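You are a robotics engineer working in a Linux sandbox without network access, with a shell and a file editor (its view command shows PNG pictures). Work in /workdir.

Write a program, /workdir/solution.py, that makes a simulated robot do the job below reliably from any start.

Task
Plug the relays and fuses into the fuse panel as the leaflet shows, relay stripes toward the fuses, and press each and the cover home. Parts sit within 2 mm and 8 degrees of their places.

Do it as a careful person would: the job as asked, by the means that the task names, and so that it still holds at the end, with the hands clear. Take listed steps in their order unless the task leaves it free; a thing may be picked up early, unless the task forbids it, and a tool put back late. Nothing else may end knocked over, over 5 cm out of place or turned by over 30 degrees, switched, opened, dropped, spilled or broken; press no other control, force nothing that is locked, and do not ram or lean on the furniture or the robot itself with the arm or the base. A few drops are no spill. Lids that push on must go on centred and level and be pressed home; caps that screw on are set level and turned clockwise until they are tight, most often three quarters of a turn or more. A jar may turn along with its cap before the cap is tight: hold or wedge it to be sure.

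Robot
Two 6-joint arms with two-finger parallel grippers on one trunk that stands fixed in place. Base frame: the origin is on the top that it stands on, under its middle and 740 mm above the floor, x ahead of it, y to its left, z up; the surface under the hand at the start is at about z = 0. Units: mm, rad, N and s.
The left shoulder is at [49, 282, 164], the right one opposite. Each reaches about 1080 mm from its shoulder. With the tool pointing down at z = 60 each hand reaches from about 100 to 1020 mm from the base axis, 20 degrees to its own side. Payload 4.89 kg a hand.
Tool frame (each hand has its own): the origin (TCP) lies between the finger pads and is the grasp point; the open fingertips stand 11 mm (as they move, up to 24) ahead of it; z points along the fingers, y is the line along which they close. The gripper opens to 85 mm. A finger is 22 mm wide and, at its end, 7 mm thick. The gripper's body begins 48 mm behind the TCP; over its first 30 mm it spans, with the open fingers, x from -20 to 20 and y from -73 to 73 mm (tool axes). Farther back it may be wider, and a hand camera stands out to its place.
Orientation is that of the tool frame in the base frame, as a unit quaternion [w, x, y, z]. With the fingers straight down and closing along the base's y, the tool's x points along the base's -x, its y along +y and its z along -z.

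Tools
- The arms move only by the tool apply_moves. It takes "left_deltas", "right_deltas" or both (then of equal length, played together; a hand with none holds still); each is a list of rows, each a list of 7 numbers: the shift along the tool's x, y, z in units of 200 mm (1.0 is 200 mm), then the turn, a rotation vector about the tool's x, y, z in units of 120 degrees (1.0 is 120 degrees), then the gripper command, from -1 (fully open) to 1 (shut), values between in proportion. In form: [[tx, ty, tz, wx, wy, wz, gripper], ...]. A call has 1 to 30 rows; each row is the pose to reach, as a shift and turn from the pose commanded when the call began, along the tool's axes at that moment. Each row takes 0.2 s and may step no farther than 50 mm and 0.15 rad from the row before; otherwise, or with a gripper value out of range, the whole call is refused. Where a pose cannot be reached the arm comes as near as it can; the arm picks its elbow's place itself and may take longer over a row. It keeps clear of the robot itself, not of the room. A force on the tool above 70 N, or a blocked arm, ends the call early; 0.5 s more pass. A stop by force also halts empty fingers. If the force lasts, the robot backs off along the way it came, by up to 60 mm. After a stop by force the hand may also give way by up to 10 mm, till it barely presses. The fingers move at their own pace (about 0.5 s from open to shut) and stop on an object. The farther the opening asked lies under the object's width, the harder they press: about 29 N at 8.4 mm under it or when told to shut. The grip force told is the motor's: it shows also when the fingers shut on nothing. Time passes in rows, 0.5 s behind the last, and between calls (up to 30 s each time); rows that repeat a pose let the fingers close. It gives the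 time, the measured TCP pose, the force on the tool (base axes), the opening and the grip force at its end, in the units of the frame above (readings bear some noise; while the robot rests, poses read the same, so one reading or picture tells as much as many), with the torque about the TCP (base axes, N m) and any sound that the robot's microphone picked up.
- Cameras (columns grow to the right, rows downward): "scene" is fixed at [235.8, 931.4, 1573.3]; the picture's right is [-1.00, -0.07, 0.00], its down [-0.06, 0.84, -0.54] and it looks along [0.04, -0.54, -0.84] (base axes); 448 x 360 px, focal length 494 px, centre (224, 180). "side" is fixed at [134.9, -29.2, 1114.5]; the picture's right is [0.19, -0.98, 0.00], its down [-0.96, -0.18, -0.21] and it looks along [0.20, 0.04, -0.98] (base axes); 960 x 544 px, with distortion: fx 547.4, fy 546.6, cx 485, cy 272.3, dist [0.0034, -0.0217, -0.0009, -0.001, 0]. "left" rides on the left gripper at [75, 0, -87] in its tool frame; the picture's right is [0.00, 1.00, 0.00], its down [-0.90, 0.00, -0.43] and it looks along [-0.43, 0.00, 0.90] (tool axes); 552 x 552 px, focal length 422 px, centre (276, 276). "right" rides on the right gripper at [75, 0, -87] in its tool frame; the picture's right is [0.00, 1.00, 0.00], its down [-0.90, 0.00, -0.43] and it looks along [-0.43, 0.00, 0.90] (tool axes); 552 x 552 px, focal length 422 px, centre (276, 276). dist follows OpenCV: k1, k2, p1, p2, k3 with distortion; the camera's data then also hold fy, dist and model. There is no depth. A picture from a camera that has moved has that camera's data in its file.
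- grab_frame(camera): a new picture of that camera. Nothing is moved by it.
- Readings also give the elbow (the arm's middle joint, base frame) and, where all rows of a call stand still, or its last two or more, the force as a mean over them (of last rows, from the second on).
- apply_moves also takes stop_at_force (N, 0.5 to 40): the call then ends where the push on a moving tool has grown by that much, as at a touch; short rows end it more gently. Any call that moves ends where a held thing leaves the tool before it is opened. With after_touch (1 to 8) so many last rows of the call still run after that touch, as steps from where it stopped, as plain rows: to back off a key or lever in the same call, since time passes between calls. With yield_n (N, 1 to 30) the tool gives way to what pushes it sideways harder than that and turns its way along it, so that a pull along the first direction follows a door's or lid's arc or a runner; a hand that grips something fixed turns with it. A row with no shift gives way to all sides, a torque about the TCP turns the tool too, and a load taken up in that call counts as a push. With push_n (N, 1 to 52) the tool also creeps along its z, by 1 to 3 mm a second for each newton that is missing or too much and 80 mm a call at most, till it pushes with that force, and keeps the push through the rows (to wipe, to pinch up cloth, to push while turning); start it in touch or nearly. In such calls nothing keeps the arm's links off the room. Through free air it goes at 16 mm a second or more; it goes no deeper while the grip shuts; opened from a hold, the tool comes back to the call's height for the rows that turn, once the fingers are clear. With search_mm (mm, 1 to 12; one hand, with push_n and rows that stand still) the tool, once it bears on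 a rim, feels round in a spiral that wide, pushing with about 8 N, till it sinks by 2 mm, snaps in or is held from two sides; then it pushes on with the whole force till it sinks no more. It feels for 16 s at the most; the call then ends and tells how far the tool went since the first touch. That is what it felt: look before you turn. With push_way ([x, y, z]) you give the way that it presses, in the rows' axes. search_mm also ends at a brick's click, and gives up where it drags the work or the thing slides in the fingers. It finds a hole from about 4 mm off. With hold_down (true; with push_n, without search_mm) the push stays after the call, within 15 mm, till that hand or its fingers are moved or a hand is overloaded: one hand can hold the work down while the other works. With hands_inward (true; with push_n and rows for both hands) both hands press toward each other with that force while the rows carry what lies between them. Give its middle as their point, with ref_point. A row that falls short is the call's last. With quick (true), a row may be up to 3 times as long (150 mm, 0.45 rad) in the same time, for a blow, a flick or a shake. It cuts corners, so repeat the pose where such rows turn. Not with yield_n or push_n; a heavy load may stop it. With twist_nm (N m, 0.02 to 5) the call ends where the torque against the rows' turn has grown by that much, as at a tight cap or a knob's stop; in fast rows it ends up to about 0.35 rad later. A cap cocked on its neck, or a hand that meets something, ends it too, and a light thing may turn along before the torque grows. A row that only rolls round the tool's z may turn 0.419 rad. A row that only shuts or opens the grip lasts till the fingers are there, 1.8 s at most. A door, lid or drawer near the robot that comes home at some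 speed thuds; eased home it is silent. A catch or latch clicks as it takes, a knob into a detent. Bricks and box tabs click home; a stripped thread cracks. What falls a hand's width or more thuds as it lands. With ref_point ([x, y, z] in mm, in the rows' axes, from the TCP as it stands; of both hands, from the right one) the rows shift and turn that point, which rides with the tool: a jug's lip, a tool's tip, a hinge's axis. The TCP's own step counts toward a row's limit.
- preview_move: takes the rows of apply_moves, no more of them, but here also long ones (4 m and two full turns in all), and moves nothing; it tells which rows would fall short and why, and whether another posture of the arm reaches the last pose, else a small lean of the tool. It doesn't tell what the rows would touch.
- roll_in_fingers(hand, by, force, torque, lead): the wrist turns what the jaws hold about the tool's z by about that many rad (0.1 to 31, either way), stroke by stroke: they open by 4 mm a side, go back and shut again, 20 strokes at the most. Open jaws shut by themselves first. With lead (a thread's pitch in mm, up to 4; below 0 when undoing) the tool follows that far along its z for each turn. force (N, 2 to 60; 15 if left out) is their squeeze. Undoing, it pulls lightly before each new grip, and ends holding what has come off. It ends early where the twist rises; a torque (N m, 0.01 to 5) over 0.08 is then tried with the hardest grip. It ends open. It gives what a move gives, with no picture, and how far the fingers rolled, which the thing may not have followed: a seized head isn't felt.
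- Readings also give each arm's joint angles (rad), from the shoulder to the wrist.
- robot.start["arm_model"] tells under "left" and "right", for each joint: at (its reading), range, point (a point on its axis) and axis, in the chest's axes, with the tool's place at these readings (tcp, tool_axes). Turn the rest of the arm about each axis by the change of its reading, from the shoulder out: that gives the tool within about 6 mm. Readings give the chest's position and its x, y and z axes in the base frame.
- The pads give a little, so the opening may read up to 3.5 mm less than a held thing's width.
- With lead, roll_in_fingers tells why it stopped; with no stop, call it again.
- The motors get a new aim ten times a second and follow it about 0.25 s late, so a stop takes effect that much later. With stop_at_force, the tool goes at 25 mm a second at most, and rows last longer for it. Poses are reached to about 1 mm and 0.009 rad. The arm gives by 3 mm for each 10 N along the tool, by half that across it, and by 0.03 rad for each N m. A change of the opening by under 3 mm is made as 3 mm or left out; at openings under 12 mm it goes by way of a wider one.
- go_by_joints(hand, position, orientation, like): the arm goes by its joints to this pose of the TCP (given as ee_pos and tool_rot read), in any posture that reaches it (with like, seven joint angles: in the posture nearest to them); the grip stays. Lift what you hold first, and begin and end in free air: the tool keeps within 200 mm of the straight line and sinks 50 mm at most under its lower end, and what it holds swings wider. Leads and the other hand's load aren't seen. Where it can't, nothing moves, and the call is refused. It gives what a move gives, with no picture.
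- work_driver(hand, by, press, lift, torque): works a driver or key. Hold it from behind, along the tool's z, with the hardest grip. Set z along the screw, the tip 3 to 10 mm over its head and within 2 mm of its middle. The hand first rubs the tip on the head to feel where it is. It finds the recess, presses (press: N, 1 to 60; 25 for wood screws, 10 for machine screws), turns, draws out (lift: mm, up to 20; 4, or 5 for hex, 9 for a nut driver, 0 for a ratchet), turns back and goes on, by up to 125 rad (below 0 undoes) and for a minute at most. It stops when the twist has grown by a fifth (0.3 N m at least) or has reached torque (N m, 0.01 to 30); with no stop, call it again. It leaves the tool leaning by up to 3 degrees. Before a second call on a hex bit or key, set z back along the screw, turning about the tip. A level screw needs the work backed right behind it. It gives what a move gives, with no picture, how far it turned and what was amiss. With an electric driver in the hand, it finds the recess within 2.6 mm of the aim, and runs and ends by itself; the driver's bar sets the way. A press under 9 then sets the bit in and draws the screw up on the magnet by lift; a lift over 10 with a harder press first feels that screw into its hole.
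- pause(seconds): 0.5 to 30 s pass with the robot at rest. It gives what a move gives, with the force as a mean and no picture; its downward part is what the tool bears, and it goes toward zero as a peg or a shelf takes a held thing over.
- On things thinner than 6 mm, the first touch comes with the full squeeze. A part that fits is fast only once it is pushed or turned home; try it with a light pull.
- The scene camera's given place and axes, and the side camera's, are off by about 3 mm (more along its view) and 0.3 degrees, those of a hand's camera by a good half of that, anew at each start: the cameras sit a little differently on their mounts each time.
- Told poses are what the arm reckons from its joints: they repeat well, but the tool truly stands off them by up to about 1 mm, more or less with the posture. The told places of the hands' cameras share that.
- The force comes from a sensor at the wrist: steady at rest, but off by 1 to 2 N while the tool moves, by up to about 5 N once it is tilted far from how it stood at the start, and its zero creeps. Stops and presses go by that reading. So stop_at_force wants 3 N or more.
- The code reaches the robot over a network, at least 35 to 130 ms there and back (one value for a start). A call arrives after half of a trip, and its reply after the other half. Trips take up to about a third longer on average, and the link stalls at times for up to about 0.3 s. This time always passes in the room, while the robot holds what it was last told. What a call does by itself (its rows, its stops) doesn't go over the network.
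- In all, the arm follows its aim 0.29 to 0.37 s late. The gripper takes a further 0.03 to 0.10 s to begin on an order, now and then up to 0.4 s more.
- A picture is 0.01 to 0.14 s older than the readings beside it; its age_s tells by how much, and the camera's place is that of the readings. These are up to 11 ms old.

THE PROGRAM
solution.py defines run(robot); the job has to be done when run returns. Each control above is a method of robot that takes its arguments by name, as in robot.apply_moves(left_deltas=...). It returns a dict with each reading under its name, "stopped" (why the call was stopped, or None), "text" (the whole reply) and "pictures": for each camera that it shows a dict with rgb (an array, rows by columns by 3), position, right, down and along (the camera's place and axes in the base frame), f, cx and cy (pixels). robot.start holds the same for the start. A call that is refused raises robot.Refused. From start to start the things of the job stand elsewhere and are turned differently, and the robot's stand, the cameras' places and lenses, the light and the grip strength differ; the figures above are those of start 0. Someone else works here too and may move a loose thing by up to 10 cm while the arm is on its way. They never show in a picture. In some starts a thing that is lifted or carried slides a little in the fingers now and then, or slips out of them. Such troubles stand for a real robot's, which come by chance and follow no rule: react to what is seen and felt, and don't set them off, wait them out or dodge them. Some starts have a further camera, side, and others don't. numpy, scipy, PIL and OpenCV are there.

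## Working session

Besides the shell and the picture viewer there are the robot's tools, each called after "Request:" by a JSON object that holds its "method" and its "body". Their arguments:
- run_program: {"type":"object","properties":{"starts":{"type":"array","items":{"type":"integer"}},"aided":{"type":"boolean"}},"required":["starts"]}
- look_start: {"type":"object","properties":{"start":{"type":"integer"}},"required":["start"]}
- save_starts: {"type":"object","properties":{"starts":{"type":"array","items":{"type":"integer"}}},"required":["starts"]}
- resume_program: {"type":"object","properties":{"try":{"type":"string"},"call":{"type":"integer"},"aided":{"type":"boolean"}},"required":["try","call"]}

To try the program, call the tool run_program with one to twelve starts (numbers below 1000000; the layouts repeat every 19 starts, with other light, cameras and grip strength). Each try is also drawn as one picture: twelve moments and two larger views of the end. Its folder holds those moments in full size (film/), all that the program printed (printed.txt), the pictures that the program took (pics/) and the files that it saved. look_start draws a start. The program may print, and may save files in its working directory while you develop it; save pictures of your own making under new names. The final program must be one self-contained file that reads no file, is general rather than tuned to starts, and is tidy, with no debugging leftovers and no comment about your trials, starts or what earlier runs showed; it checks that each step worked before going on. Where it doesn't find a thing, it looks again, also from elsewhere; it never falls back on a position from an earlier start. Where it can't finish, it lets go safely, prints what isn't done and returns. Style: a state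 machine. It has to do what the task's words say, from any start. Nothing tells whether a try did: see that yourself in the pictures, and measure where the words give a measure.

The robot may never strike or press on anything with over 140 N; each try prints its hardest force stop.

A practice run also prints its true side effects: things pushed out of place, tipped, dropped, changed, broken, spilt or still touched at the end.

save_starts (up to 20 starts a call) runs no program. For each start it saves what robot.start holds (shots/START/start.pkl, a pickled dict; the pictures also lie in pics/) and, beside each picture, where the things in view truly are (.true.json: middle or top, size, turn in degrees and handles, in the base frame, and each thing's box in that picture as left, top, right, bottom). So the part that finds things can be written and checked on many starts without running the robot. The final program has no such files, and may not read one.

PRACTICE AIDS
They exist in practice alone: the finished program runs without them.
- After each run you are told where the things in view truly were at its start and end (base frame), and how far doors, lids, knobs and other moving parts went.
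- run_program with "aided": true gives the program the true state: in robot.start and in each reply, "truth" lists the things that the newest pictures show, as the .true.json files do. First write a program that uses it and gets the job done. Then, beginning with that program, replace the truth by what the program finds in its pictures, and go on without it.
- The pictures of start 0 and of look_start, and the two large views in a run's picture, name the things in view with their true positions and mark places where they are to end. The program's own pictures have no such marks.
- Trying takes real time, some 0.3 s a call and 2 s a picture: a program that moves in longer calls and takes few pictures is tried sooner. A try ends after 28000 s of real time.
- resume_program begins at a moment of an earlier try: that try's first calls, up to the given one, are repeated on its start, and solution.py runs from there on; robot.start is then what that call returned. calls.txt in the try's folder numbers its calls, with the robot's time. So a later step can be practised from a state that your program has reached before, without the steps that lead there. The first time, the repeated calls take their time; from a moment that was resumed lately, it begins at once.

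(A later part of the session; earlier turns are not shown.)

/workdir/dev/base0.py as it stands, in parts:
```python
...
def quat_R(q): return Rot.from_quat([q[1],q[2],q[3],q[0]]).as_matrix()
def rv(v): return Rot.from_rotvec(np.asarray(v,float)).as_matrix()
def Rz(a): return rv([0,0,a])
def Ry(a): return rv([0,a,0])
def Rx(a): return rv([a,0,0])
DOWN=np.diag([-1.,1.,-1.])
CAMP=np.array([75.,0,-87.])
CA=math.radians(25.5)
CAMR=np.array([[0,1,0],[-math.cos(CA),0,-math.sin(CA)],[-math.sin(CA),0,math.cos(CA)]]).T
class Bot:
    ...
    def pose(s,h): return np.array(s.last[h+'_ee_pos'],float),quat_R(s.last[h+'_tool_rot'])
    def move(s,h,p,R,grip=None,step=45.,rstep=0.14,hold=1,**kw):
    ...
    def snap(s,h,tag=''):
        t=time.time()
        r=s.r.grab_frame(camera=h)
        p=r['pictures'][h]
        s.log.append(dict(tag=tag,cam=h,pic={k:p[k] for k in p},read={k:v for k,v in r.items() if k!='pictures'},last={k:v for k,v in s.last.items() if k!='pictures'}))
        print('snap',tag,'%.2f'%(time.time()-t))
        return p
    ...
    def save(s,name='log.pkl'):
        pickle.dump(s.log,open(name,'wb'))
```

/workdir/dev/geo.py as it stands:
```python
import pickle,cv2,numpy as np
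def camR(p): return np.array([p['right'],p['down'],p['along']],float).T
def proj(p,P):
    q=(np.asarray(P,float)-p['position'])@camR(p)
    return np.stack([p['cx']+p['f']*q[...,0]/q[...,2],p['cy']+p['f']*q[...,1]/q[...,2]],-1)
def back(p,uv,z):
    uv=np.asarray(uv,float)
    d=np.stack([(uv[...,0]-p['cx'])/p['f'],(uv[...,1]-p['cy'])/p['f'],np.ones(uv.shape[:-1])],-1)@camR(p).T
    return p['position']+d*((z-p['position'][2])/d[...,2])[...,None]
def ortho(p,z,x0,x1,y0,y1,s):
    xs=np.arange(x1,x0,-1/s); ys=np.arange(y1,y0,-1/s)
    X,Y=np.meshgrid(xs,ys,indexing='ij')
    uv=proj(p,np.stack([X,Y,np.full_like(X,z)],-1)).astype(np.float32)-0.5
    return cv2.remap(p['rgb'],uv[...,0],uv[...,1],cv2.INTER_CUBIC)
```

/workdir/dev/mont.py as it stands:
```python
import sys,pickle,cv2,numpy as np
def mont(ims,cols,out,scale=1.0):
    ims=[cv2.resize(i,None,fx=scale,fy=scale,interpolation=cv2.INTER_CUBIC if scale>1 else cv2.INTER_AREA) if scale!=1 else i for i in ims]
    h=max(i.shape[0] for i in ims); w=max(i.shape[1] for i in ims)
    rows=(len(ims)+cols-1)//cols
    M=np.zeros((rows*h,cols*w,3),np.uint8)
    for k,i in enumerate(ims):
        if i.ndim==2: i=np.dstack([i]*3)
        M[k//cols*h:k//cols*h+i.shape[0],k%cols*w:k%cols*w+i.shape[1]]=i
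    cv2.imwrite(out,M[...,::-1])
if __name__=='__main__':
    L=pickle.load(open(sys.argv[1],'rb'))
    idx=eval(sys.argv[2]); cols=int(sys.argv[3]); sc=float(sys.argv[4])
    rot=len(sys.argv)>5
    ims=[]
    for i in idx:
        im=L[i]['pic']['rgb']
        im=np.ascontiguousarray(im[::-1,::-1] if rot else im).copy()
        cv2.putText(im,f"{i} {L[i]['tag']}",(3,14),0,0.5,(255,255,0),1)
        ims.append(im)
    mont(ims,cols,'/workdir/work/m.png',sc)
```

```bash
cd /workdir; cat > dev/truth.py <<'EOF'
import json,glob
def truth(s):
    T={}
    for f in sorted(glob.glob(f'/workdir/shots/{s}/pics/*.true.json')):
        for t in json.load(open(f))['things']:
            T[(t['name'],tuple(t['centre']))]=t
    return [T[k] for k in sorted(T)]
EOF
python3 -c "
import sys; sys.path.insert(0,'dev')
from truth import truth
import pickle
for s in list(range(19,38))+[1000]:
    A={(t['name'],tuple(t['centre']),t['yaw']) for t in truth(s)}; B={(t['name'],tuple(t['centre']),t['yaw']) for t in truth(s%19)}
    d=pickle.load(open(f'shots/{s}/start.pkl','rb'))
    print(s,len(A&B),sorted(A-B),'|',sorted(B-A),d['left_ee_pos'],d['pictures']['left']['f'],d['pictures']['left']['rgb'].shape,list(d['pictures']))
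" | cut -c1-420
```

```text
19 16 [] | [] [536.9, 163.5, 317.7] 422.3 (552, 552, 3) ['scene', 'right', 'left', 'side']
20 16 [] | [] [574.2, 274.9, 309.8] 422.3 (552, 552, 3) ['scene', 'right', 'left', 'side']
21 12 [('black relay', (202.0, 181.0, 14.0), -101.0), ('fuse block', (320.0, -335.0, 11.0), -90.0), ('orange fuse', (134.0, -91.0, 4.0), 98.0), ('orange fuse', (403.0, -117.0, 4.0), -24.0)] | [('black relay', (202.0, 181.0, 14.0), -100.0), ('orange fuse', (134.0, -91.0, 4.0), 99.0), ('orange fuse', (403.0, -116.0, 4.0), -24.0), ('relay block', (320.0, 225.0, 11.0), -90.0)] [548.9, 115.6, 331.7] 422.3 (552, 552, 3) ['
22 15 [('fuse block', (320.0, -385.0, 11.0), -90.0)] | [('relay block', (320.0, 175.0, 11.0), -90.0)] [553.6, 89.0, 352.8] 422.3 (552, 552, 3) ['scene', 'right', 'left', 'side']
23 13 [] | [('blue relay', (166.0, -3.0, 14.0), -4.0), ('orange fuse', (368.0, -101.0, 4.0), -64.0), ('relay block', (270.0, 225.0, 11.0), -90.0)] [554.6, 83.6, 348.9] 422.3 (552, 552, 3) ['scene', 'right', 'left', 'side']
24 12 [('fuse block', (220.0, -385.0, 11.0), -90.0), ('orange fuse', (331.0, -378.0, 4.0), 5.0), ('orange fuse', (394.0, -459.0, 4.0), 161.0), ('yellow fuse', (267.0, -266.0, 4.0), 83.0)] | [('orange fuse', (330.0, -379.0, 4.0), 5.0), ('orange fuse', (394.0, -460.0, 4.0), 161.0), ('relay block', (220.0, 175.0, 11.0), -90.0), ('yellow fuse', (267.0, -267.0, 4.0), 83.0)] [474.4, -24.6, 278.4] 422.3 (552, 552, 3) ['scen
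25 16 [] | [] [474.9, -10.6, 255.1] 422.3 (552, 552, 3) ['scene', 'right', 'left', 'side']
26 12 [('orange fuse', (462.0, -97.0, 4.0), 92.0), ('relay block', (432.0, 256.0, 11.0), -101.0), ('white relay', (322.0, 114.0, 14.0), -174.0), ('yellow fuse', (470.0, -246.0, 4.0), 41.0)] | [('fuse block', (370.0, -335.0, 11.0), -90.0), ('orange fuse', (462.0, -96.0, 4.0), 92.0), ('white relay', (322.0, 115.0, 14.0), -174.0), ('yellow fuse', (470.0, -245.0, 4.0), 41.0)] [552.6, 95.8, 298.3] 422.3 (552, 552, 3) ['sc
27 15 [] | [] [547.8, 123.0, 349.0] 422.3 (552, 552, 3) ['scene', 'right', 'left', 'side']
28 16 [] | [] [623.6, 278.7, 297.6] 422.3 (552, 552, 3) ['scene', 'right', 'left', 'side']
29 15 [('leaflet', (692.0, 2.0, 133.0), -89.0)] | [('relay block', (377.0, 335.0, 11.0), -90.0)] [501.2, 252.0, 352.5] 422.3 (552, 552, 3) ['scene', 'right', 'left', 'side']
30 15 [('relay block', (387.0, 278.0, 11.0), -89.0)] | [('leaflet', (689.0, 40.0, 133.0), -90.0)] [571.3, 357.1, 250.0] 422.3 (552, 552, 3) ['scene', 'right', 'left', 'side']
31 11 [('black relay', (361.0, 207.0, 14.0), 105.0), ('blue relay', (109.0, 144.0, 14.0), -34.0), ('green fuse', (88.0, -144.0, 4.0), 13.0), ('white relay', (120.0, 258.0, 14.0), 159.0)] | [('black relay', (361.0, 207.0, 14.0), 104.0), ('blue relay', (109.0, 143.0, 14.0), -34.0), ('green fuse', (87.0, -144.0, 4.0), 13.0), ('white relay', (121.0, 258.0, 14.0), 159.0)] [559.2, 45.1, 270.0] 422.3 (552, 552, 3) ['scene',
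32 15 [('fuse block', (370.0, -135.0, 11.0), -90.0)] | [('relay block', (473.0, 421.0, 11.0), -118.0)] [515.4, 222.2, 341.3] 422.3 (552, 552, 3) ['scene', 'right', 'left', 'side']
33 15 [('relay block', (320.0, 275.0, 11.0), -90.0)] | [('fuse block', (320.0, -285.0, 11.0), -90.0)] [521.8, 205.8, 293.2] 422.3 (552, 552, 3) ['scene', 'right', 'left', 'side']
34 12 [('blue relay', (426.0, 389.0, 14.0), 100.0), ('orange fuse', (498.0, -241.0, 4.0), 106.0), ('relay block', (320.0, 275.0, 11.0), -90.0), ('yellow fuse', (281.0, -454.0, 4.0), -15.0)] | [('blue relay', (426.0, 389.0, 14.0), 99.0), ('fuse block', (320.0, -285.0, 11.0), -90.0), ('orange fuse', (498.0, -241.0, 4.0), 105.0), ('yellow fuse', (281.0, -455.0, 4.0), -16.0)] [545.9, 130.0, 313.4] 422.3 (552, 552, 3) ['s
35 15 [('fuse block', (370.0, -335.0, 11.0), -90.0)] | [('relay block', (370.0, 225.0, 11.0), -90.0)] [388.0, 3.1, 355.5] 422.3 (552, 552, 3) ['scene', 'right', 'left', 'side']
36 13 [('blue relay', (451.0, 177.0, 14.0), -101.0), ('green fuse', (486.0, -234.0, 4.0), 170.0), ('red fuse', (188.0, -250.0, 4.0), 118.0)] | [('blue relay', (451.0, 177.0, 14.0), -100.0), ('green fuse', (486.0, -233.0, 4.0), 171.0), ('red fuse', (189.0, -250.0, 4.0), 118.0)] [527.8, 189.1, 260.7] 422.3 (552, 552, 3) ['scene', 'right', 'left', 'side']
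37 16 [] | [] [540.8, 149.8, 348.6] 422.3 (552, 552, 3) ['scene', 'right', 'left', 'side']
1000 10 [('black relay', (361.0, 207.0, 14.0), 105.0), ('blue relay', (109.0, 144.0, 14.0), -34.0), ('green fuse', (88.0, -144.0, 4.0), 13.0), ('white relay', (120.0, 258.0, 14.0), 159.0)] | [('black relay', (361.0, 207.0, 14.0), 104.0), ('blue fuse', (70.0, -297.0, 4.0), 150.0), ('blue relay', (109.0, 143.0, 14.0), -34.0), ('green fuse', (87.0, -144.0, 4.0), 13.0), ('white relay', (121.0, 258.0, 14.0), 159.0)] [554.
```

```bash
cd /workdir/dev && cat > kin0.py <<'EOF'
SIDE={'left':1.,'right':-1.}
UP=np.array([0,0,1.])
def fk(h,q):
    s=SIDE[h]; psi=-s*q[0]
    r=np.array([math.cos(psi),math.sin(psi),0]); n=np.array([-r[1],r[0],0])
    B=np.array([60,420*s,164.])
    E=B+425*(math.sin(q[1])*r+math.cos(q[1])*UP)
    W1=E+392.2*(math.sin(q[1]+q[2])*r+math.cos(q[1]+q[2])*UP)
    phi=q[1]+q[2]-q[3]
    R=Rz(psi)@Ry(phi)
    W=W1-s*133.3*n+99.7*R[:,0]
    R=R@Rx(s*(q[4]-math.pi/2))@Rz(s*q[5])@DOWN
    return W+242*R[:,2],R
def ik(h,p,R):
    s=SIDE[h]; B=np.array([60,420*s,164.])
    W=np.asarray(p,float)-242*R[:,2]-B
    d=math.hypot(W[0],W[1])
    if d<140: return None
    psi=math.atan2(W[1],W[0])+s*math.asin(133.3/d)
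    r=np.array([math.cos(psi),math.sin(psi),0]); n=np.array([-r[1],r[0],0])
    a=np.cross(R[:,2],n); a/=np.linalg.norm(a)
    phi=math.atan2(-a[2],a@r)
    u=W@r-99.7*(a@r); v=W[2]-99.7*a[2]
    c=(u*u+v*v-425**2-392.2**2)/(2*425*392.2)
    if abs(c)>1: return None
    q2=math.acos(c)
    q1=math.atan2(u,v)-math.atan2(392.2*math.sin(q2),425+392.2*c)
    q4=math.acos(-s*(R[:,2]@n))
    M=(Rz(psi)@Ry(phi)@Rx(s*(q4-math.pi/2))).T@R@DOWN
    return np.array([-s*psi,q1,q2,q1+q2-phi,q4,s*math.atan2(M[1,0],M[0,0])])
def joints(b,h):
    q=b.last[h+'_joint angles']; return np.array(q[:2]+q[3:])
def jmove(b,h,p,R,grip=None):
    if grip is not None: b.grip[h]=grip
    p0,R0=b.pose(h); q0=ik(h,p0,R0); q1=ik(h,p,R)
    rows=[]; pp,Rp=p0,R0; prev=None
    ts=np.linspace(0,1,200); P=[fk(h,q0+(q1-q0)*t) for t in ts]
    P=[(p0+(np.asarray(p)-p0)*t,Rr) for t,(_,Rr) in zip(ts,P)]
    keep=[]
    for i,(a,A) in enumerate(P):
        if np.linalg.norm(a-pp)>42 or Rot.from_matrix(Rp.T@A).magnitude()>0.125 or i==len(P)-1:
            keep.append((a,A)); pp,Rp=a,A
    while keep:
        part,keep=keep[:28],keep[28:]
        p0,R0=b.pose(h)
        rows=[list(R0.T@(a-p0)/200)+list(Rot.from_matrix(R0.T@A).as_rotvec()/math.radians(120))+[b.grip[h]] for a,A in part]
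        rows.append(rows[-1])
        b.last=b.r.apply_moves(**{h+'_deltas':[[float(x) for x in r] for r in rows]})
    p1,R1=b.pose(h)
    print(h,'jmove',np.round(p,1),'err',np.round(p1-p,2),np.round(Rot.from_matrix(R1@R.T).as_rotvec(),4),'q',np.round(q1,2),joints(b,h),b.last['stopped'],b.last['time'])
def look_pose(target,dist,yaw=0.,tilt=0.):
    R=Rz(yaw)@Ry(CA-tilt)@DOWN
    c=np.asarray(target,float)-dist*(R@CAMR[:,2])
    return c-R@CAMP,R
EOF
cat > e2.py <<'EOF'
def run(robot):
    b=Bot(robot); r=math.radians
    for h in ('left','right'):
        print(ik(h,*b.pose(h)),joints(b,h),fk(h,joints(b,h))[0],b.pose(h)[0])
    jmove(b,'left',[400,450,330],DOWN)
    h='right'
    p,R=look_pose([370,-58,28],260,0,0)
    jmove(b,h,p,R)
    for k in range(2):
        b.last=robot.apply_moves(right_deltas=[[0,0,0,0,0,0,-1]]*2); print(b.pose(h)[0]-p,b.last[h+'_joint angles'])
    for k in range(4): b.move(h,p,R)
    for k in range(10):
        b.last=robot.apply_moves(right_deltas=[[0.2/200,0,0,0,0,0,-1]]*1); print(b.pose(h)[0]-p,b.last[h+'_joint angles'],b.last[h+'_tool_rot'])
    for yaw,tilt,d in [(0,0,260),(0,35,240),(80,35,260),(80,0,260),(160,0,260),(160,35,240),(0,0,330),(-80,0,260),(-80,35,260),(-140,20,260)]:
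        p,R=look_pose([370,-58,28],d,r(yaw),r(tilt)); jmove(b,h,p,R); b.snap(h,'panel')
    for g in (-0.5,0,0.2,0.4,0.6,0.8,1):
        b.move(h,p,R,grip=g,hold=4); b.snap(h,'grip%g'%g)
    b.save()
EOF
cat base0.py kin0.py e2.py > ../solution.py
```

```text
(no output)
```

Request:
{"method": "run_program", "body": {"starts": [0]}}

```text
start 0: the program ran to its end; ended at 64 s after 52 calls; force stops 0; side effects: none; picture: runs/005_start0/film.png
truly, at the start (base frame, mm): black relay middle [465.0, 181.0, 14.0], turned -152.0 degrees; blue relay middle [427.0, 326.0, 14.0], turned 172.0 degrees; black relay middle [245.0, -14.0, 14.0], turned -23.0 degrees; white relay middle [342.0, 341.0, 14.0], turned -77.0 degrees; blue relay middle [450.0, -43.0, 14.0], turned -96.0 degrees; green fuse middle [578.0, -408.0, 4.0], turned 40.0 degrees; yellow fuse middle [463.0, -305.0, 4.0], turned 83.0 degrees; red fuse middle [490.0, -213.0, 4.0], turned 171.0 degrees; green fuse middle [228.0, -402.0, 4.0], turned 140.0 degrees; orange fuse middle [276.0, -193.0, 4.0], turned 7.0 degrees; blue fuse middle [286.0, -268.0, 4.0], turned -105.0 degrees; yellow fuse middle [467.0, -435.0, 4.0], turned -102.0 degrees; orange fuse middle [234.0, -111.0, 4.0], turned -159.0 degrees; fuse cover middle [514.0, -44.0, 14.0], turned -90.0 degrees; leaflet middle [665.0, -2.0, 133.0], turned -89.0 degrees; relay block middle [344.0, 224.0, 11.0], turned -91.0 degrees
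truly, at the end (base frame, mm): black relay middle [465.0, 181.0, 14.0], turned -152.0 degrees; blue relay middle [427.0, 326.0, 14.0], turned 172.0 degrees; black relay middle [245.0, -14.0, 14.0], turned -23.0 degrees; white relay middle [342.0, 341.0, 14.0], turned -77.0 degrees; blue relay middle [450.0, -43.0, 14.0], turned -96.0 degrees; green fuse middle [578.0, -408.0, 4.0], turned 40.0 degrees; yellow fuse middle [463.0, -305.0, 4.0], turned 83.0 degrees; red fuse middle [490.0, -213.0, 4.0], turned 171.0 degrees; green fuse middle [228.0, -402.0, 4.0], turned 140.0 degrees; orange fuse middle [276.0, -193.0, 4.0], turned 7.0 degrees; blue fuse middle [286.0, -268.0, 4.0], turned -105.0 degrees; yellow fuse middle [467.0, -435.0, 4.0], turned -102.0 degrees; orange fuse middle [234.0, -111.0, 4.0], turned -159.0 degrees; fuse cover middle [514.0, -44.0, 14.0], turned -90.0 degrees; leaflet middle [665.0, -2.0, 133.0], turned -89.0 degrees; relay block middle [344.0, 224.0, 11.0], turned -91.0 degrees
.0046 -0.0029 -0.0005] q [ 0.39 -0.18  2.24  2.15  1.43 -1.  ] [ 0.384 -0.18   2.244  2.157  1.428 -1.005] None 28.6
snap panel 0.86
right jmove [375.3 -28.2 177.2] err [-0.05  0.92  0.21] [-0.0031 -0.0027  0.001 ] q [ 0.75  0.29  1.65  1.57  1.83 -0.6 ] [ 0.754  0.291  1.644  1.573  1.836 -0.593] None 30.7
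snap panel 0.66
right jmove [341.6 -47.7 177.2] err [ 0.12 -0.94 -0.39] [-0.0009  0.007  -0.0059] q [ 0.85 -0.    2.14  2.31  1.98 -1.98] [ 0.841 -0.005  2.142  2.304  1.979 -1.983] None 34.0
snap panel 0.72
right jmove [416.4 -74.9 151.2] err [0.95 0.97 1.03] [-0.0013 -0.005   0.0042] q [ 0.44  0.12  1.94  1.94  1.45 -2.36] [ 0.438  0.122  1.936  1.946  1.456 -2.365] None 36.2
snap panel 0.61
right jmove [400.2 -58.  247.2] err [-0.94 -0.8  -0.39] [ 0.0035  0.0027 -0.0028] q [0.45 0.19 1.57 1.36 1.38 0.41] [0.445 0.188 1.58  1.361 1.381 0.408] None 41.9
snap panel 0.75
right jmove [375.3 -87.8 177.2] err [0.55 0.08 0.41] [-0.0041 -0.0023  0.0007] q [ 0.27 -0.14  2.23  2.13  1.13  1.67] [ 0.267 -0.138  2.224  2.131  1.131  1.672] None 45.2
snap panel 0.71
right jmove [359.4   1.9 167.6] err [-0.24  0.22 -0.45] [ 0.0055 -0.0033  0.002 ] q [0.76 0.18 1.83 1.92 1.71 2.16] [0.757 0.175 1.838 1.929 1.707 2.157] None 47.4
snap panel 0.71
right jmove [387.3 -43.5 178.5] err [ 0.28 -0.13  0.57] [-0.001   0.0062  0.0006] q [0.58 0.02 2.02 2.14 1.56 3.02] [0.574 0.021 2.021 2.131 1.555 3.019] None 50.4
snap panel 0.70
right move [387.3 -43.5 178.5] err [ 0.08 -0.13 -0.33] [-0.0002 -0.002   0.0004] F [-0.3, -0.8, -0.3] gap 64.0 None t 52.3 real 0.52 []
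snap grip-0.5 0.65
right move [387.3 -43.5 178.5] err [-0.02 -0.13 -0.43] [-0.0002 -0.002   0.0004] F [-0.2, -0.5, 0.1] gap 42.1 None t 54.3 real 0.66 []
snap grip0 0.57
right move [387.3 -43.5 178.5] err [ 0.18 -0.43  0.57] [-0.0002 -0.002   0.0004] F [-0.4, -0.6, -0.2] gap 34.1 None t 56.2 real 0.57 []
snap grip0.2 0.55
right move [387.3 -43.5 178.5] err [ 0.08  0.77 -0.33] [-0.0002 -0.002   0.0004] F [-0.5, -0.9, 0.8] gap 25.2 None t 58.2 real 0.46 []
snap grip0.4 0.58
right move [387.3 -43.5 178.5] err [ 0.08 -0.13  0.67] [-0.001   0.0062  0.0006] F [-0.6, 0.0, 0.5] gap 17.2 None t 60.1 real 0.46 []
snap grip0.6 0.48
right move [387.3 -43.5 178.5] err [-0.12 -0.23 -0.33] [-0.0002 -0.002   0.0004] F [0.2, -0.1, 0.5] gap 8.3 None t 62.0 real 0.47 []
snap grip0.8 0.55
right move [387.3 -43.5 178.5] err [-0.12 -0.23 -0.33] [-0.0002 -0.002   0.0004] F [0.2, -0.3, 0.5] gap 0.0 None t 63.9 real 0.49 []
snap grip1 0.65
```

```bash
cd /workdir; cut -c1-200 runs/005_start0/printed.txt | head -22; python3 dev/mont.py runs/005_start0/log.pkl "[0,1,2,5,8,9,11,13,16]" 3 0.8
```

```text
[0.08143458 0.25772197 1.47143    1.72898927 1.5727897  0.08143474] [0.08  0.258 1.471 1.728 1.573 0.08 ] [642.68406628 240.09287382 271.04546676] [642.5 239.2 271.1]
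[-0.12124733  0.04551387  1.5486397   1.59415357  1.57079633 -0.12124733] [-0.122  0.044  1.55   1.593  1.571 -0.124] [ 582.67008321 -349.83545799  337.38942838] [ 583.5 -349.5  337.4]
left jmove [400 450 330] err [-0.3 -0.5 -0.3] [0. 0. 0.] q [-0.49 -0.43  1.95  1.52  1.57 -0.49] [-0.49  -0.431  1.946  1.515  1.571 -0.489] None 2.5
right jmove [400.2 -58.  177.2] err [ 0.36  0.3  -0.09] [0.     0.0046 0.    ] q [0.45 0.24 1.7  1.54 1.38 0.41] [0.447 0.239 1.702 1.532 1.382 0.408] None 5.3
[0.5605691 0.1       0.013252 ] [0.447, 0.239, 0.0, 1.702, 1.532, 1.382, 0.408]
[ 0.5605691  0.1       -0.086748 ] [0.447, 0.239, 0.0, 1.702, 1.532, 1.382, 0.408]
right move [400.2 -58.  177.2] err [-0.64 -0.1   0.01] [ 0.0015  0.0027 -0.0024] F [1.0, -0.6, -0.5] gap 85.3 None t 8.7 real 0.35 []
right move [400.2 -58.  177.2] err [ 0.36  0.1  -0.29] [ 0.002  -0.0075 -0.0004] F [1.0, -0.4, -1.3] gap 85.3 None t 9.9 real 0.38 []
right move [400.2 -58.  177.2] err [ 0.46  0.2  -0.39] [-0.0087  0.0007 -0.0021] F [0.6, -0.8, -1.4] gap 85.3 None t 11.1 real 0.43 []
right move [400.2 -58.  177.2] err [-1.14 -0.1   1.01] [0.0043 0.0027 0.0011] F [1.2, -0.4, 0.1] gap 85.3 None t 12.2 real 0.53 []
[-1.1394309 -0.1        0.913252 ] [0.447, 0.236, 0.0, 1.703, 1.532, 1.381, 0.405] [-0.222, -0.001, 0.975, 0.001]
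[-1.0394309 -0.1        0.913252 ] [0.447, 0.236, 0.0, 1.703, 1.531, 1.381, 0.405] [-0.222, -0.001, 0.975, 0.001]
[-1.1394309 -0.1        0.913252 ] [0.447, 0.236, 0.0, 1.703, 1.532, 1.381, 0.405] [-0.222, -0.001, 0.975, 0.001]
[-1.1394309 -0.1        0.913252 ] [0.447, 0.236, 0.0, 1.703, 1.532, 1.381, 0.405] [-0.222, -0.001, 0.975, 0.001]
[-1.0394309 -0.1        0.913252 ] [0.447, 0.236, 0.0, 1.703, 1.532, 1.381, 0.405] [-0.222, -0.001, 0.975, 0.001]
[-1.8394309  0.         0.813252 ] [0.447, 0.234, 0.0, 1.707, 1.532, 1.381, 0.405] [-0.222, -0.001, 0.975, 0.001]
[-1.7394309  0.         0.913252 ] [0.447, 0.234, 0.0, 1.705, 1.532, 1.381, 0.405] [-0.222, -0.001, 0.975, 0.001]
[-1.8394309  0.         0.913252 ] [0.447, 0.234, 0.0, 1.705, 1.532, 1.381, 0.405] [-0.222, -0.001, 0.975, 0.001]
[-1.7394309  0.         0.913252 ] [0.447, 0.234, 0.0, 1.705, 1.532, 1.381, 0.405] [-0.222, -0.001, 0.975, 0.001]
[-1.7394309  0.         0.913252 ] [0.447, 0.234, 0.0, 1.705, 1.532, 1.381, 0.405] [-0.222, -0.001, 0.975, 0.001]
right jmove [400.2 -58.  177.2] err [-0.74  0.1   1.11] [0.0024 0.0027 0.0015] q [0.45 0.24 1.7  1.54 1.38 0.41] [0.447 0.236 1.703 1.532 1.381 0.405] None 22.9
snap panel 0.99
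```

View /workdir/work/m.png

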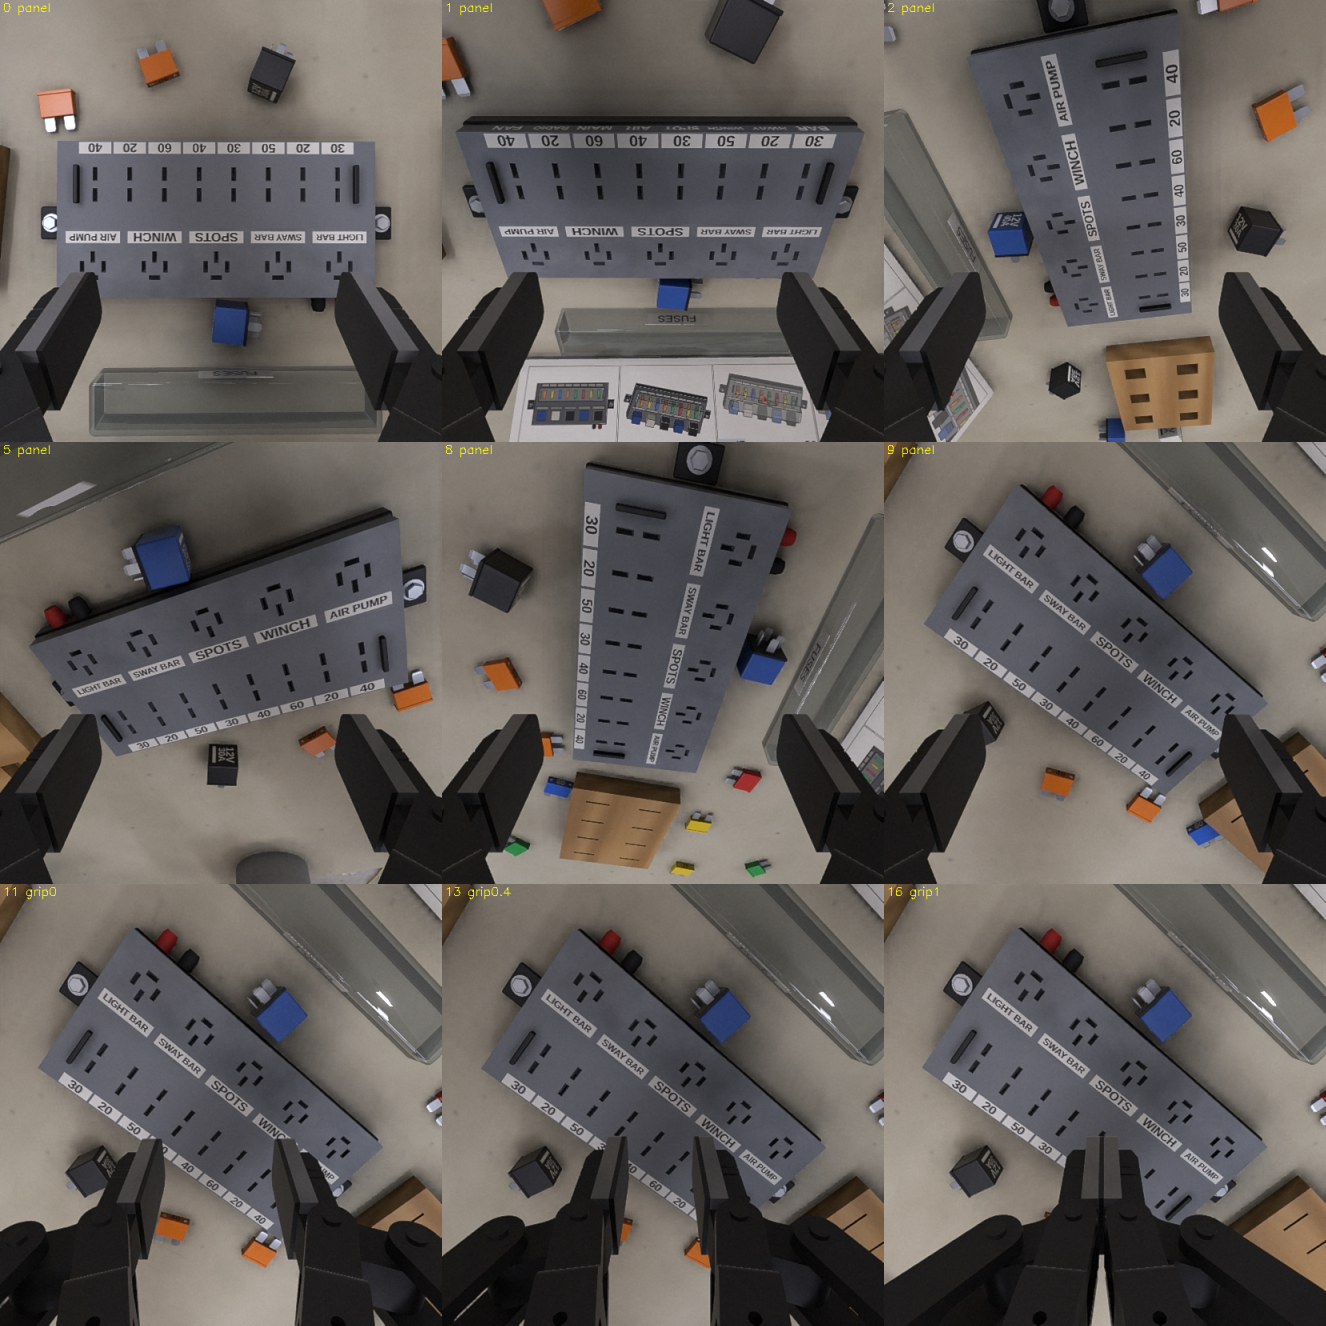

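```bash
cd /workdir; cat > work/t2.py <<'EOF'
import sys; sys.path.insert(0,'/workdir/dev')
from geo import *
from base0 import *
from scipy.spatial import cKDTree
from scipy.optimize import least_squares
L=pickle.load(open('runs/005_start0/log.pkl','rb'))[:10]
def slots(p):
    g=cv2.cvtColor(p['rgb'],cv2.COLOR_RGB2GRAY).astype(np.float32)
    bg=cv2.medianBlur(g.astype(np.uint8),21).astype(np.float32)
    m=(g<0.8*bg).astype(np.uint8)
    n,lab,st,c=cv2.connectedComponentsWithStats(m)
    return np.array([c[i]+0.5 for i in range(1,n) if 15<st[i,4]<400])
M=[]
for i in range(8):
    for dx in (-8.1,8.1): M.append([340+dx,-58.6+(3.5-i)*27,28])
for i in range(5):
    y=-58.6+(2-i)*48
    M+=[[404.4+8.3,y,28],[404.4-8,y,28],[404.4,y+8.3,28],[404.4,y-8.3,28]]
M=np.array(M)
obs=[]
for k,l in enumerate(L):
    p=l['pic']; s=slots(p); d,j=cKDTree(s).query(proj(p,M))
    for m in np.nonzero(d<7)[0]: obs.append((k,m,*s[j[m]]))
    R=quat_R(l['last']['right_tool_rot']); t=np.array(l['last']['right_ee_pos'])
    print(k,(d<7).sum(),np.round(R.T@(p['position']-t),2),np.round(Rot.from_matrix(CAMR.T@R.T@camR(p)).as_rotvec(),4),p['age_s'])
obs=np.array(obs)
def res(x):
    P=np.c_[x[7:].reshape(-1,2),np.full(36,x[6])]
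    out=[]
    for k,l in enumerate(L):
        p=dict(l['pic']); C=camR(p); p['position']=p['position']+C@x[:3]; C=C@rv(x[3:6]); p['right'],p['down'],p['along']=C.T
        o=obs[obs[:,0]==k]
        out.append(proj(p,P[o[:,1].astype(int)])-o[:,2:])
    return out
r=least_squares(lambda x:np.concatenate(res(x)).ravel(),np.r_[np.zeros(6),28,M[:,:2].ravel()],loss='soft_l1',f_scale=1)
print(np.round(r.x[:7],4))
for o in res(r.x): print(np.round(np.median(o,0),2),np.round(o.std(0),2))
P=r.x[7:].reshape(-1,2)
print(np.round(P[:16].reshape(8,4),2)); print(np.round(P[16:].reshape(5,8),2))
p=dict(L[0]['pic']); x=r.x
def fix(p):
    p=dict(p); C=camR(p); p['position']=p['position']+C@x[:3]; C=C@rv(x[3:6]); p['right'],p['down'],p['along']=C.T; return p
im=ortho(fix(L[0]['pic']),x[6],290,450,-215,95,5)
for X in range(290,451,10): cv2.putText(im,str(X),(0,int((450-X)*5)+4),0,0.4,(255,255,0),1); cv2.line(im,(30,int((450-X)*5)),(50,int((450-X)*5)),(255,255,0))
for Y in range(-210,91,10): cv2.putText(im,str(Y),(int((95-Y)*5)-10,12),0,0.35,(255,255,0),1); cv2.line(im,(int((95-Y)*5),15),(int((95-Y)*5),35),(255,255,0))
cv2.imwrite('work/m.png',im[...,::-1])
EOF
python3 work/t2.py
```

```text
0 34 [ 74.7    0.11 -86.71] [0.0007 0.001  0.0016] 0.042
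1 36 [ 74.95   0.64 -86.38] [ 0.0006 -0.0001  0.0026] 0.023
2 36 [ 74.63  -0.22 -86.44] [ 0.0006 -0.0005  0.0024] 0.045
3 36 [ 74.27   0.35 -86.36] [-0.0009 -0.0001  0.0023] 0.026
4 36 [ 74.89  -0.58 -86.59] [0.0014 0.0003 0.001 ] 0.048
5 36 [ 74.92  -0.23 -86.6 ] [ 0.0007 -0.0025  0.0005] 0.029
6 36 [ 74.75   0.4  -86.57] [-0.0003 -0.0007  0.0019] 0.032
7 36 [ 7.494e+01  5.000e-02 -8.650e+01] [0.0015 0.0005 0.0004] 0.05
8 36 [ 75.64   0.39 -87.35] [ 0.0007 -0.0008  0.0014] 0.038
9 36 [ 75.32  -0.17 -86.84] [ 0.0005 -0.0012  0.0019] 0.022
[ 1.18890e+00  1.84800e-01 -8.02000e-02  2.80000e-03 -4.00000e-04
  2.10000e-03  2.49556e+01]
[ 0.26 -0.18] [0.22 0.31]
[-0.17  0.15] [0.11 0.18]
[0.38 0.08] [0.18 0.08]
[-0.5  -0.17] [0.09 0.08]
[-0.35  0.37] [0.09 0.09]
[ 0.13 -0.27] [0.08 0.11]
[ 0.03 -0.09] [0.21 0.19]
[0.05 0.01] [0.09 0.06]
[-0.08  0.  ] [0.17 0.06]
[0.2 0.1] [0.08 0.7 ]
[[ 331.89   35.44  348.41   35.38]
 [ 331.85    8.38  348.27    8.3 ]
 [ 331.69  -18.69  348.2   -18.77]
 [ 331.63  -45.74  348.15  -45.82]
 [ 331.62  -72.8   348.07  -72.85]
 [ 331.51  -99.9   347.94  -99.95]
 [ 331.41 -126.94  347.79 -127.01]
 [ 331.31 -153.96  347.71 -154.02]]
[[ 412.74   36.65  396.64   36.68  404.31   45.1   404.25   28.25]
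 [ 412.57  -11.43  396.53  -11.43  404.17   -3.02  404.13  -19.85]
 [ 412.38  -59.57  396.38  -59.53  404.04  -51.08  403.98  -67.97]
 [ 412.24 -107.67  396.2  -107.62  403.81  -99.21  403.84 -116.09]
 [ 411.99 -155.77  395.98 -155.72  403.74 -147.3   403.59 -164.19]]
```

View /workdir/work/m.png

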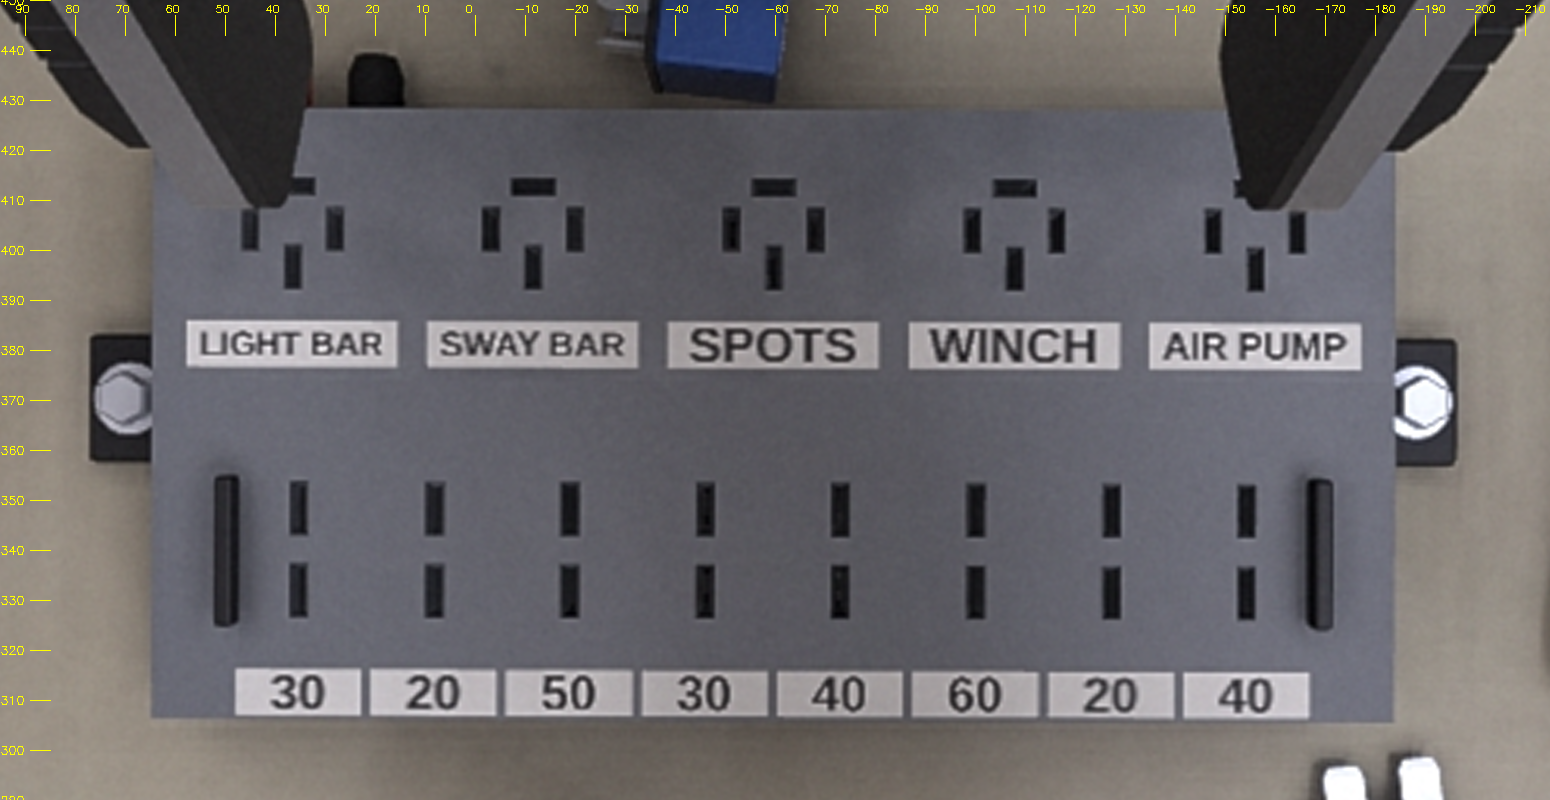

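```bash
cd /workdir/dev && cat > exp0.py <<'EOF'
r=math.radians
def gcmd(gap): return float(np.clip(1-2*gap/85,-1,1))
def show(b,h,tag):
    p,R=b.pose(h)
    ex=[l for l in b.last['text'].split('\n') if not l.startswith(('left_','right_','chest','time','left joints','right joints','truth'))]
    print(tag,'p',p,'F',b.last[h+'_force'],'T',b.last[h+'_ft_torque'],'gap',b.last[h+'_finger_gap'],b.last[h+'_grasp_force'],'stop',b.last['stopped'],'t',b.last['time'],ex)
def tru(b,h,name,tag=''):
    pic=b.snap(h,tag)
    for t in b.log[-1]['read'].get('truth',[]):
        if name in t['name']: print('    ',t['name'],t['centre'],t['yaw'],t['tilt'],t['foot_top_z'])
def line(b,h,d,n,grip=None,hold=0,**kw):
    if grip is not None: b.grip[h]=grip
    p,R=b.pose(h); dl=R.T@np.asarray(d,float)
    rows=[[float(x) for x in dl*(i/n)/200]+[0,0,0,b.grip[h]] for i in range(1,n+1)]
    rows+=[rows[-1]]*hold
    if 'push_way' in kw: kw['push_way']=[float(x) for x in R.T@np.asarray(kw['push_way'],float)]
    b.last=b.r.apply_moves(**{h+'_deltas':rows},**kw)
    show(b,h,'line %s %s'%(d,{k:v for k,v in kw.items() if k!='push_way'}))
def pick_tilted(b,h,top,tyaw,alpha,down,gap=44):
    t=np.array([math.cos(tyaw),math.sin(tyaw),0])
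    z=-math.sin(alpha)*t-math.cos(alpha)*UP; x=-math.cos(alpha)*t+math.sin(alpha)*UP
    R=np.c_[x,np.cross(z,x),z]
    corner=np.array([top[0],top[1],0])-down*t
    p=corner+11*x-23*z
    b.grip[h]=gcmd(gap)
    jmove(b,h,p+[0,0,70],R); b.snap(h,'pre')
    b.move(h,p+[0,0,5],R)
    line(b,h,[0,0,-9],9,stop_at_force=4)
    zt=b.pose(h)[0][2]; print('touch',zt-p[2])
    line(b,h,[0,0,2.5],1,hold=1)
    line(b,h,[0,0,0],1,grip=1,hold=2)
    pg,Rg=b.pose(h); b.snap(h,'grasp')
    F=np.c_[UP,np.cross(t,UP),t]       # part axes: x thickness, z toward its top
    return pg,Rg,F
def part_pose(b,h,G):
    p,R=b.pose(h); return p+R@G[0],R@G[1]
def tool_for(G,P,F):
    R=F@G[1].T; return P-R@G[0],R
EOF
cat > e3.py <<'EOF'
def run(robot):
    b=Bot(robot)
    jmove(b,'left',[400,450,330],DOWN)
    h='right'
    for name,c,by,slot,lean,off in [('yellow',(463,-305),83,6,-1,(0,0)),('yellow',(467,-435),-102,1,-1,(1.5,2.0))]:
        ty=r(by+180); t=np.array([math.cos(ty),math.sin(ty),0])
        top=np.array([c[0],c[1],4.5])+16.5*t
        jmove(b,h,[400,-300,200],DOWN)
        pg,Rg,F=pick_tilted(b,h,top,ty,r(55),8)
        tip=top-33*t
        tip=tip-Rg[:,1]*((tip-pg)@Rg[:,1])
        G=(Rg.T@(tip-pg),Rg.T@F); print('G',G)
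        line(b,h,[0,0,60],3); tru(b,h,name,'lifted')
        w=np.array([0,lean,0.]); Ft=Rz(r(-0.25))@np.c_[w,np.cross(UP,w),UP]
        S=np.array([339.8+off[0],-59.3+(3.5-slot)*27+off[1],25])
        jmove(b,h,*tool_for(G,S+[0,0,50],Ft)); tru(b,h,name,'over')
        b.move(h,*tool_for(G,S+[0,0,4],Ft)); tru(b,h,name,'hover'); print('tip',part_pose(b,h,G)[0]-S)
        line(b,h,[0,0,-12],12,stop_at_force=4); print('tip',part_pose(b,h,G)[0]-S)
        tru(b,h,name,'touch')
        if off[0]:
            line(b,h,[0,0,0],1,push_n=10,push_way=[0,0,-1],search_mm=5); print('tip',part_pose(b,h,G)[0]-S)
            tru(b,h,name,'searched')
        for f in (5,10,15,25):
            line(b,h,[0,0,0],5,push_n=f,push_way=[0,0,-1]); print('tip',part_pose(b,h,G)[0]-S)
        tru(b,h,name,'pushed')
        line(b,h,[0,0,0],1,grip=gcmd(42),hold=2)
        line(b,h,[0,0,50],3); tru(b,h,name,'left')
    b.save()
EOF
cat base0.py kin0.py exp0.py e3.py > ../solution.py
```

```text
(no output)
```

Request:
{"method": "run_program", "body": {"starts": [0], "aided": true}}

```text
start 0: the program ran to its end; ended at 89 s after 51 calls; force stops 0; side effects: none; picture: runs/006_start0/film.png
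truly, at the start (base frame, mm): black relay middle [465.0, 181.0, 14.0], turned -152.0 degrees; blue relay middle [427.0, 326.0, 14.0], turned 172.0 degrees; black relay middle [245.0, -14.0, 14.0], turned -23.0 degrees; white relay middle [342.0, 341.0, 14.0], turned -77.0 degrees; blue relay middle [450.0, -43.0, 14.0], turned -96.0 degrees; green fuse middle [578.0, -408.0, 4.0], turned 40.0 degrees; yellow fuse middle [463.0, -305.0, 4.0], turned 83.0 degrees; red fuse middle [490.0, -213.0, 4.0], turned 171.0 degrees; green fuse middle [228.0, -402.0, 4.0], turned 140.0 degrees; orange fuse middle [276.0, -193.0, 4.0], turned 7.0 degrees; blue fuse middle [286.0, -268.0, 4.0], turned -105.0 degrees; yellow fuse middle [467.0, -435.0, 4.0], turned -102.0 degrees; orange fuse middle [234.0, -111.0, 4.0], turned -159.0 degrees; fuse cover middle [514.0, -44.0, 14.0], turned -90.0 degrees; leaflet middle [665.0, -2.0, 133.0], turned -89.0 degrees; relay block middle [344.0, 224.0, 11.0], turned -91.0 degrees
truly, at the end (base frame, mm): black relay middle [465.0, 181.0, 14.0], turned -152.0 degrees; blue relay middle [427.0, 326.0, 14.0], turned 172.0 degrees; black relay middle [245.0, -14.0, 14.0], turned -23.0 degrees; white relay middle [342.0, 341.0, 14.0], turned -77.0 degrees; blue relay middle [450.0, -43.0, 14.0], turned -96.0 degrees; green fuse middle [578.0, -408.0, 4.0], turned 40.0 degrees; yellow fuse middle [343.0, -140.0, 30.0], turned -64.0 degrees; red fuse middle [490.0, -213.0, 4.0], turned 171.0 degrees; green fuse middle [228.0, -402.0, 4.0], turned 140.0 degrees; orange fuse middle [276.0, -193.0, 4.0], turned 7.0 degrees; blue fuse middle [286.0, -268.0, 4.0], turned -105.0 degrees; yellow fuse middle [344.0, 19.0, 30.0], turned -87.0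 degrees; orange fuse middle [234.0, -111.0, 4.0], turned -159.0 degrees; fuse cover middle [514.0, -44.0, 14.0], turned -90.0 degrees; relay block middle [344.0, 224.0, 11.0], turned -91.0 degrees; leaflet middle [665.0, -2.0, 133.0], turned -89.0 degrees
41.1  -8.5  66.1] err [-0.13 -0.2  -0.22] [ 0.002  -0.0056 -0.0011] F [0.1, -1.6, -0.8] gap 29.1 None t 58.4 real 0.53 []
snap hover 0.50
     yellow fuse [343.0, -140.0, 30.0] -64.0 88 [25.0, 35.0]
     yellow fuse [341.0, 11.0, 45.0] -90.0 2 [28.0, 61.0]
tip [ 0.09597679 -0.12724316  3.82252719]
line [0, 0, -12] {'stop_at_force': 4} p [341.8  -8.7  63.6] F [0.1, -1.4, -0.4] T [0.24, 0.07, -0.01] gap 29.1 28.7 stop stopped in row 6 (right hand): the force on the tool changed by as much as was asked; the commanded pose now lies on the row's line, as far along as the tool got t 60.4 ["stopped in row 6 (right hand): the force on the tool changed by as much as was asked; the commanded pose now lies on the row's line, as far along as the tool got"]
tip [ 0.8860738  -0.14265115  1.51462554]
snap touch 0.49
     yellow fuse [343.0, -140.0, 30.0] -64.0 88 [25.0, 35.0]
     yellow fuse [342.0, 11.0, 42.0] -90.0 2 [26.0, 59.0]
line [0, 0, 0] {'push_n': 10, 'search_mm': 5} p [345.1  -5.7  58.3] F [-0.4, -2.0, 5.9] T [0.43, 0.18, 0.0] gap 28.9 28.9 stop None t 77.9 ['the right tool went since the first touch: [3.1, 2.9, -5.1]']
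tip [ 3.18175549  2.92551011 -3.74767375]
snap searched 0.58
     yellow fuse [343.0, -140.0, 30.0] -64.0 88 [25.0, 35.0]
     yellow fuse [344.0, 16.0, 42.0] -87.0 15 [25.0, 59.0]
line [0, 0, 0] {'push_n': 5} p [345.   -5.8  58.3] F [1.9, -1.5, 5.4] T [0.4, 0.14, -0.03] gap 28.9 28.6 stop None t 79.8 []
tip [ 3.14899139  2.86181886 -3.73026284]
line [0, 0, 0] {'push_n': 10} p [345.1  -5.9  58.1] F [-1.1, -3.9, 10.8] T [0.55, 0.25, 0.01] gap 28.9 28.8 stop None t 81.5 []
tip [ 3.07020756  2.93840054 -3.83668766]
line [0, 0, 0] {'push_n': 15} p [345.2  -7.2  57.1] F [1.0, -7.0, 14.3] T [0.5, 0.12, -0.02] gap 28.9 28.4 stop None t 83.3 []
tip [ 3.33618091  1.57668133 -4.87133838]
line [0, 0, 0] {'push_n': 25} p [344.8  -7.2  51.4] F [-2.3, -6.1, 21.4] T [0.25, 0.36, 0.04] gap 28.9 28.7 stop None t 85.0 []
tip [  2.70452256   1.57049431 -10.57025492]
snap pushed 0.53
     yellow fuse [343.0, -140.0, 30.0] -64.0 88 [25.0, 35.0]
     yellow fuse [344.0, 15.0, 41.0] -87.0 27 [24.0, 57.0]
line [0, 0, 0] {} p [344.8  -7.2  51.5] F [-0.2, -1.4, -0.2] T [0.19, 0.02, -0.03] gap 41.6 0.0 stop None t 87.6 []
line [0, 0, 50] {} p [344.4  -6.   94. ] F [-0.1, -1.5, -0.4] T [0.22, 0.04, -0.04] gap 41.6 0.0 stop None t 89.0 []
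snap left 0.60
     yellow fuse [343.0, -140.0, 30.0] -64.0 88 [25.0, 35.0]
     yellow fuse [344.0, 19.0, 30.0] -87.0 88 [25.0, 35.0]
```

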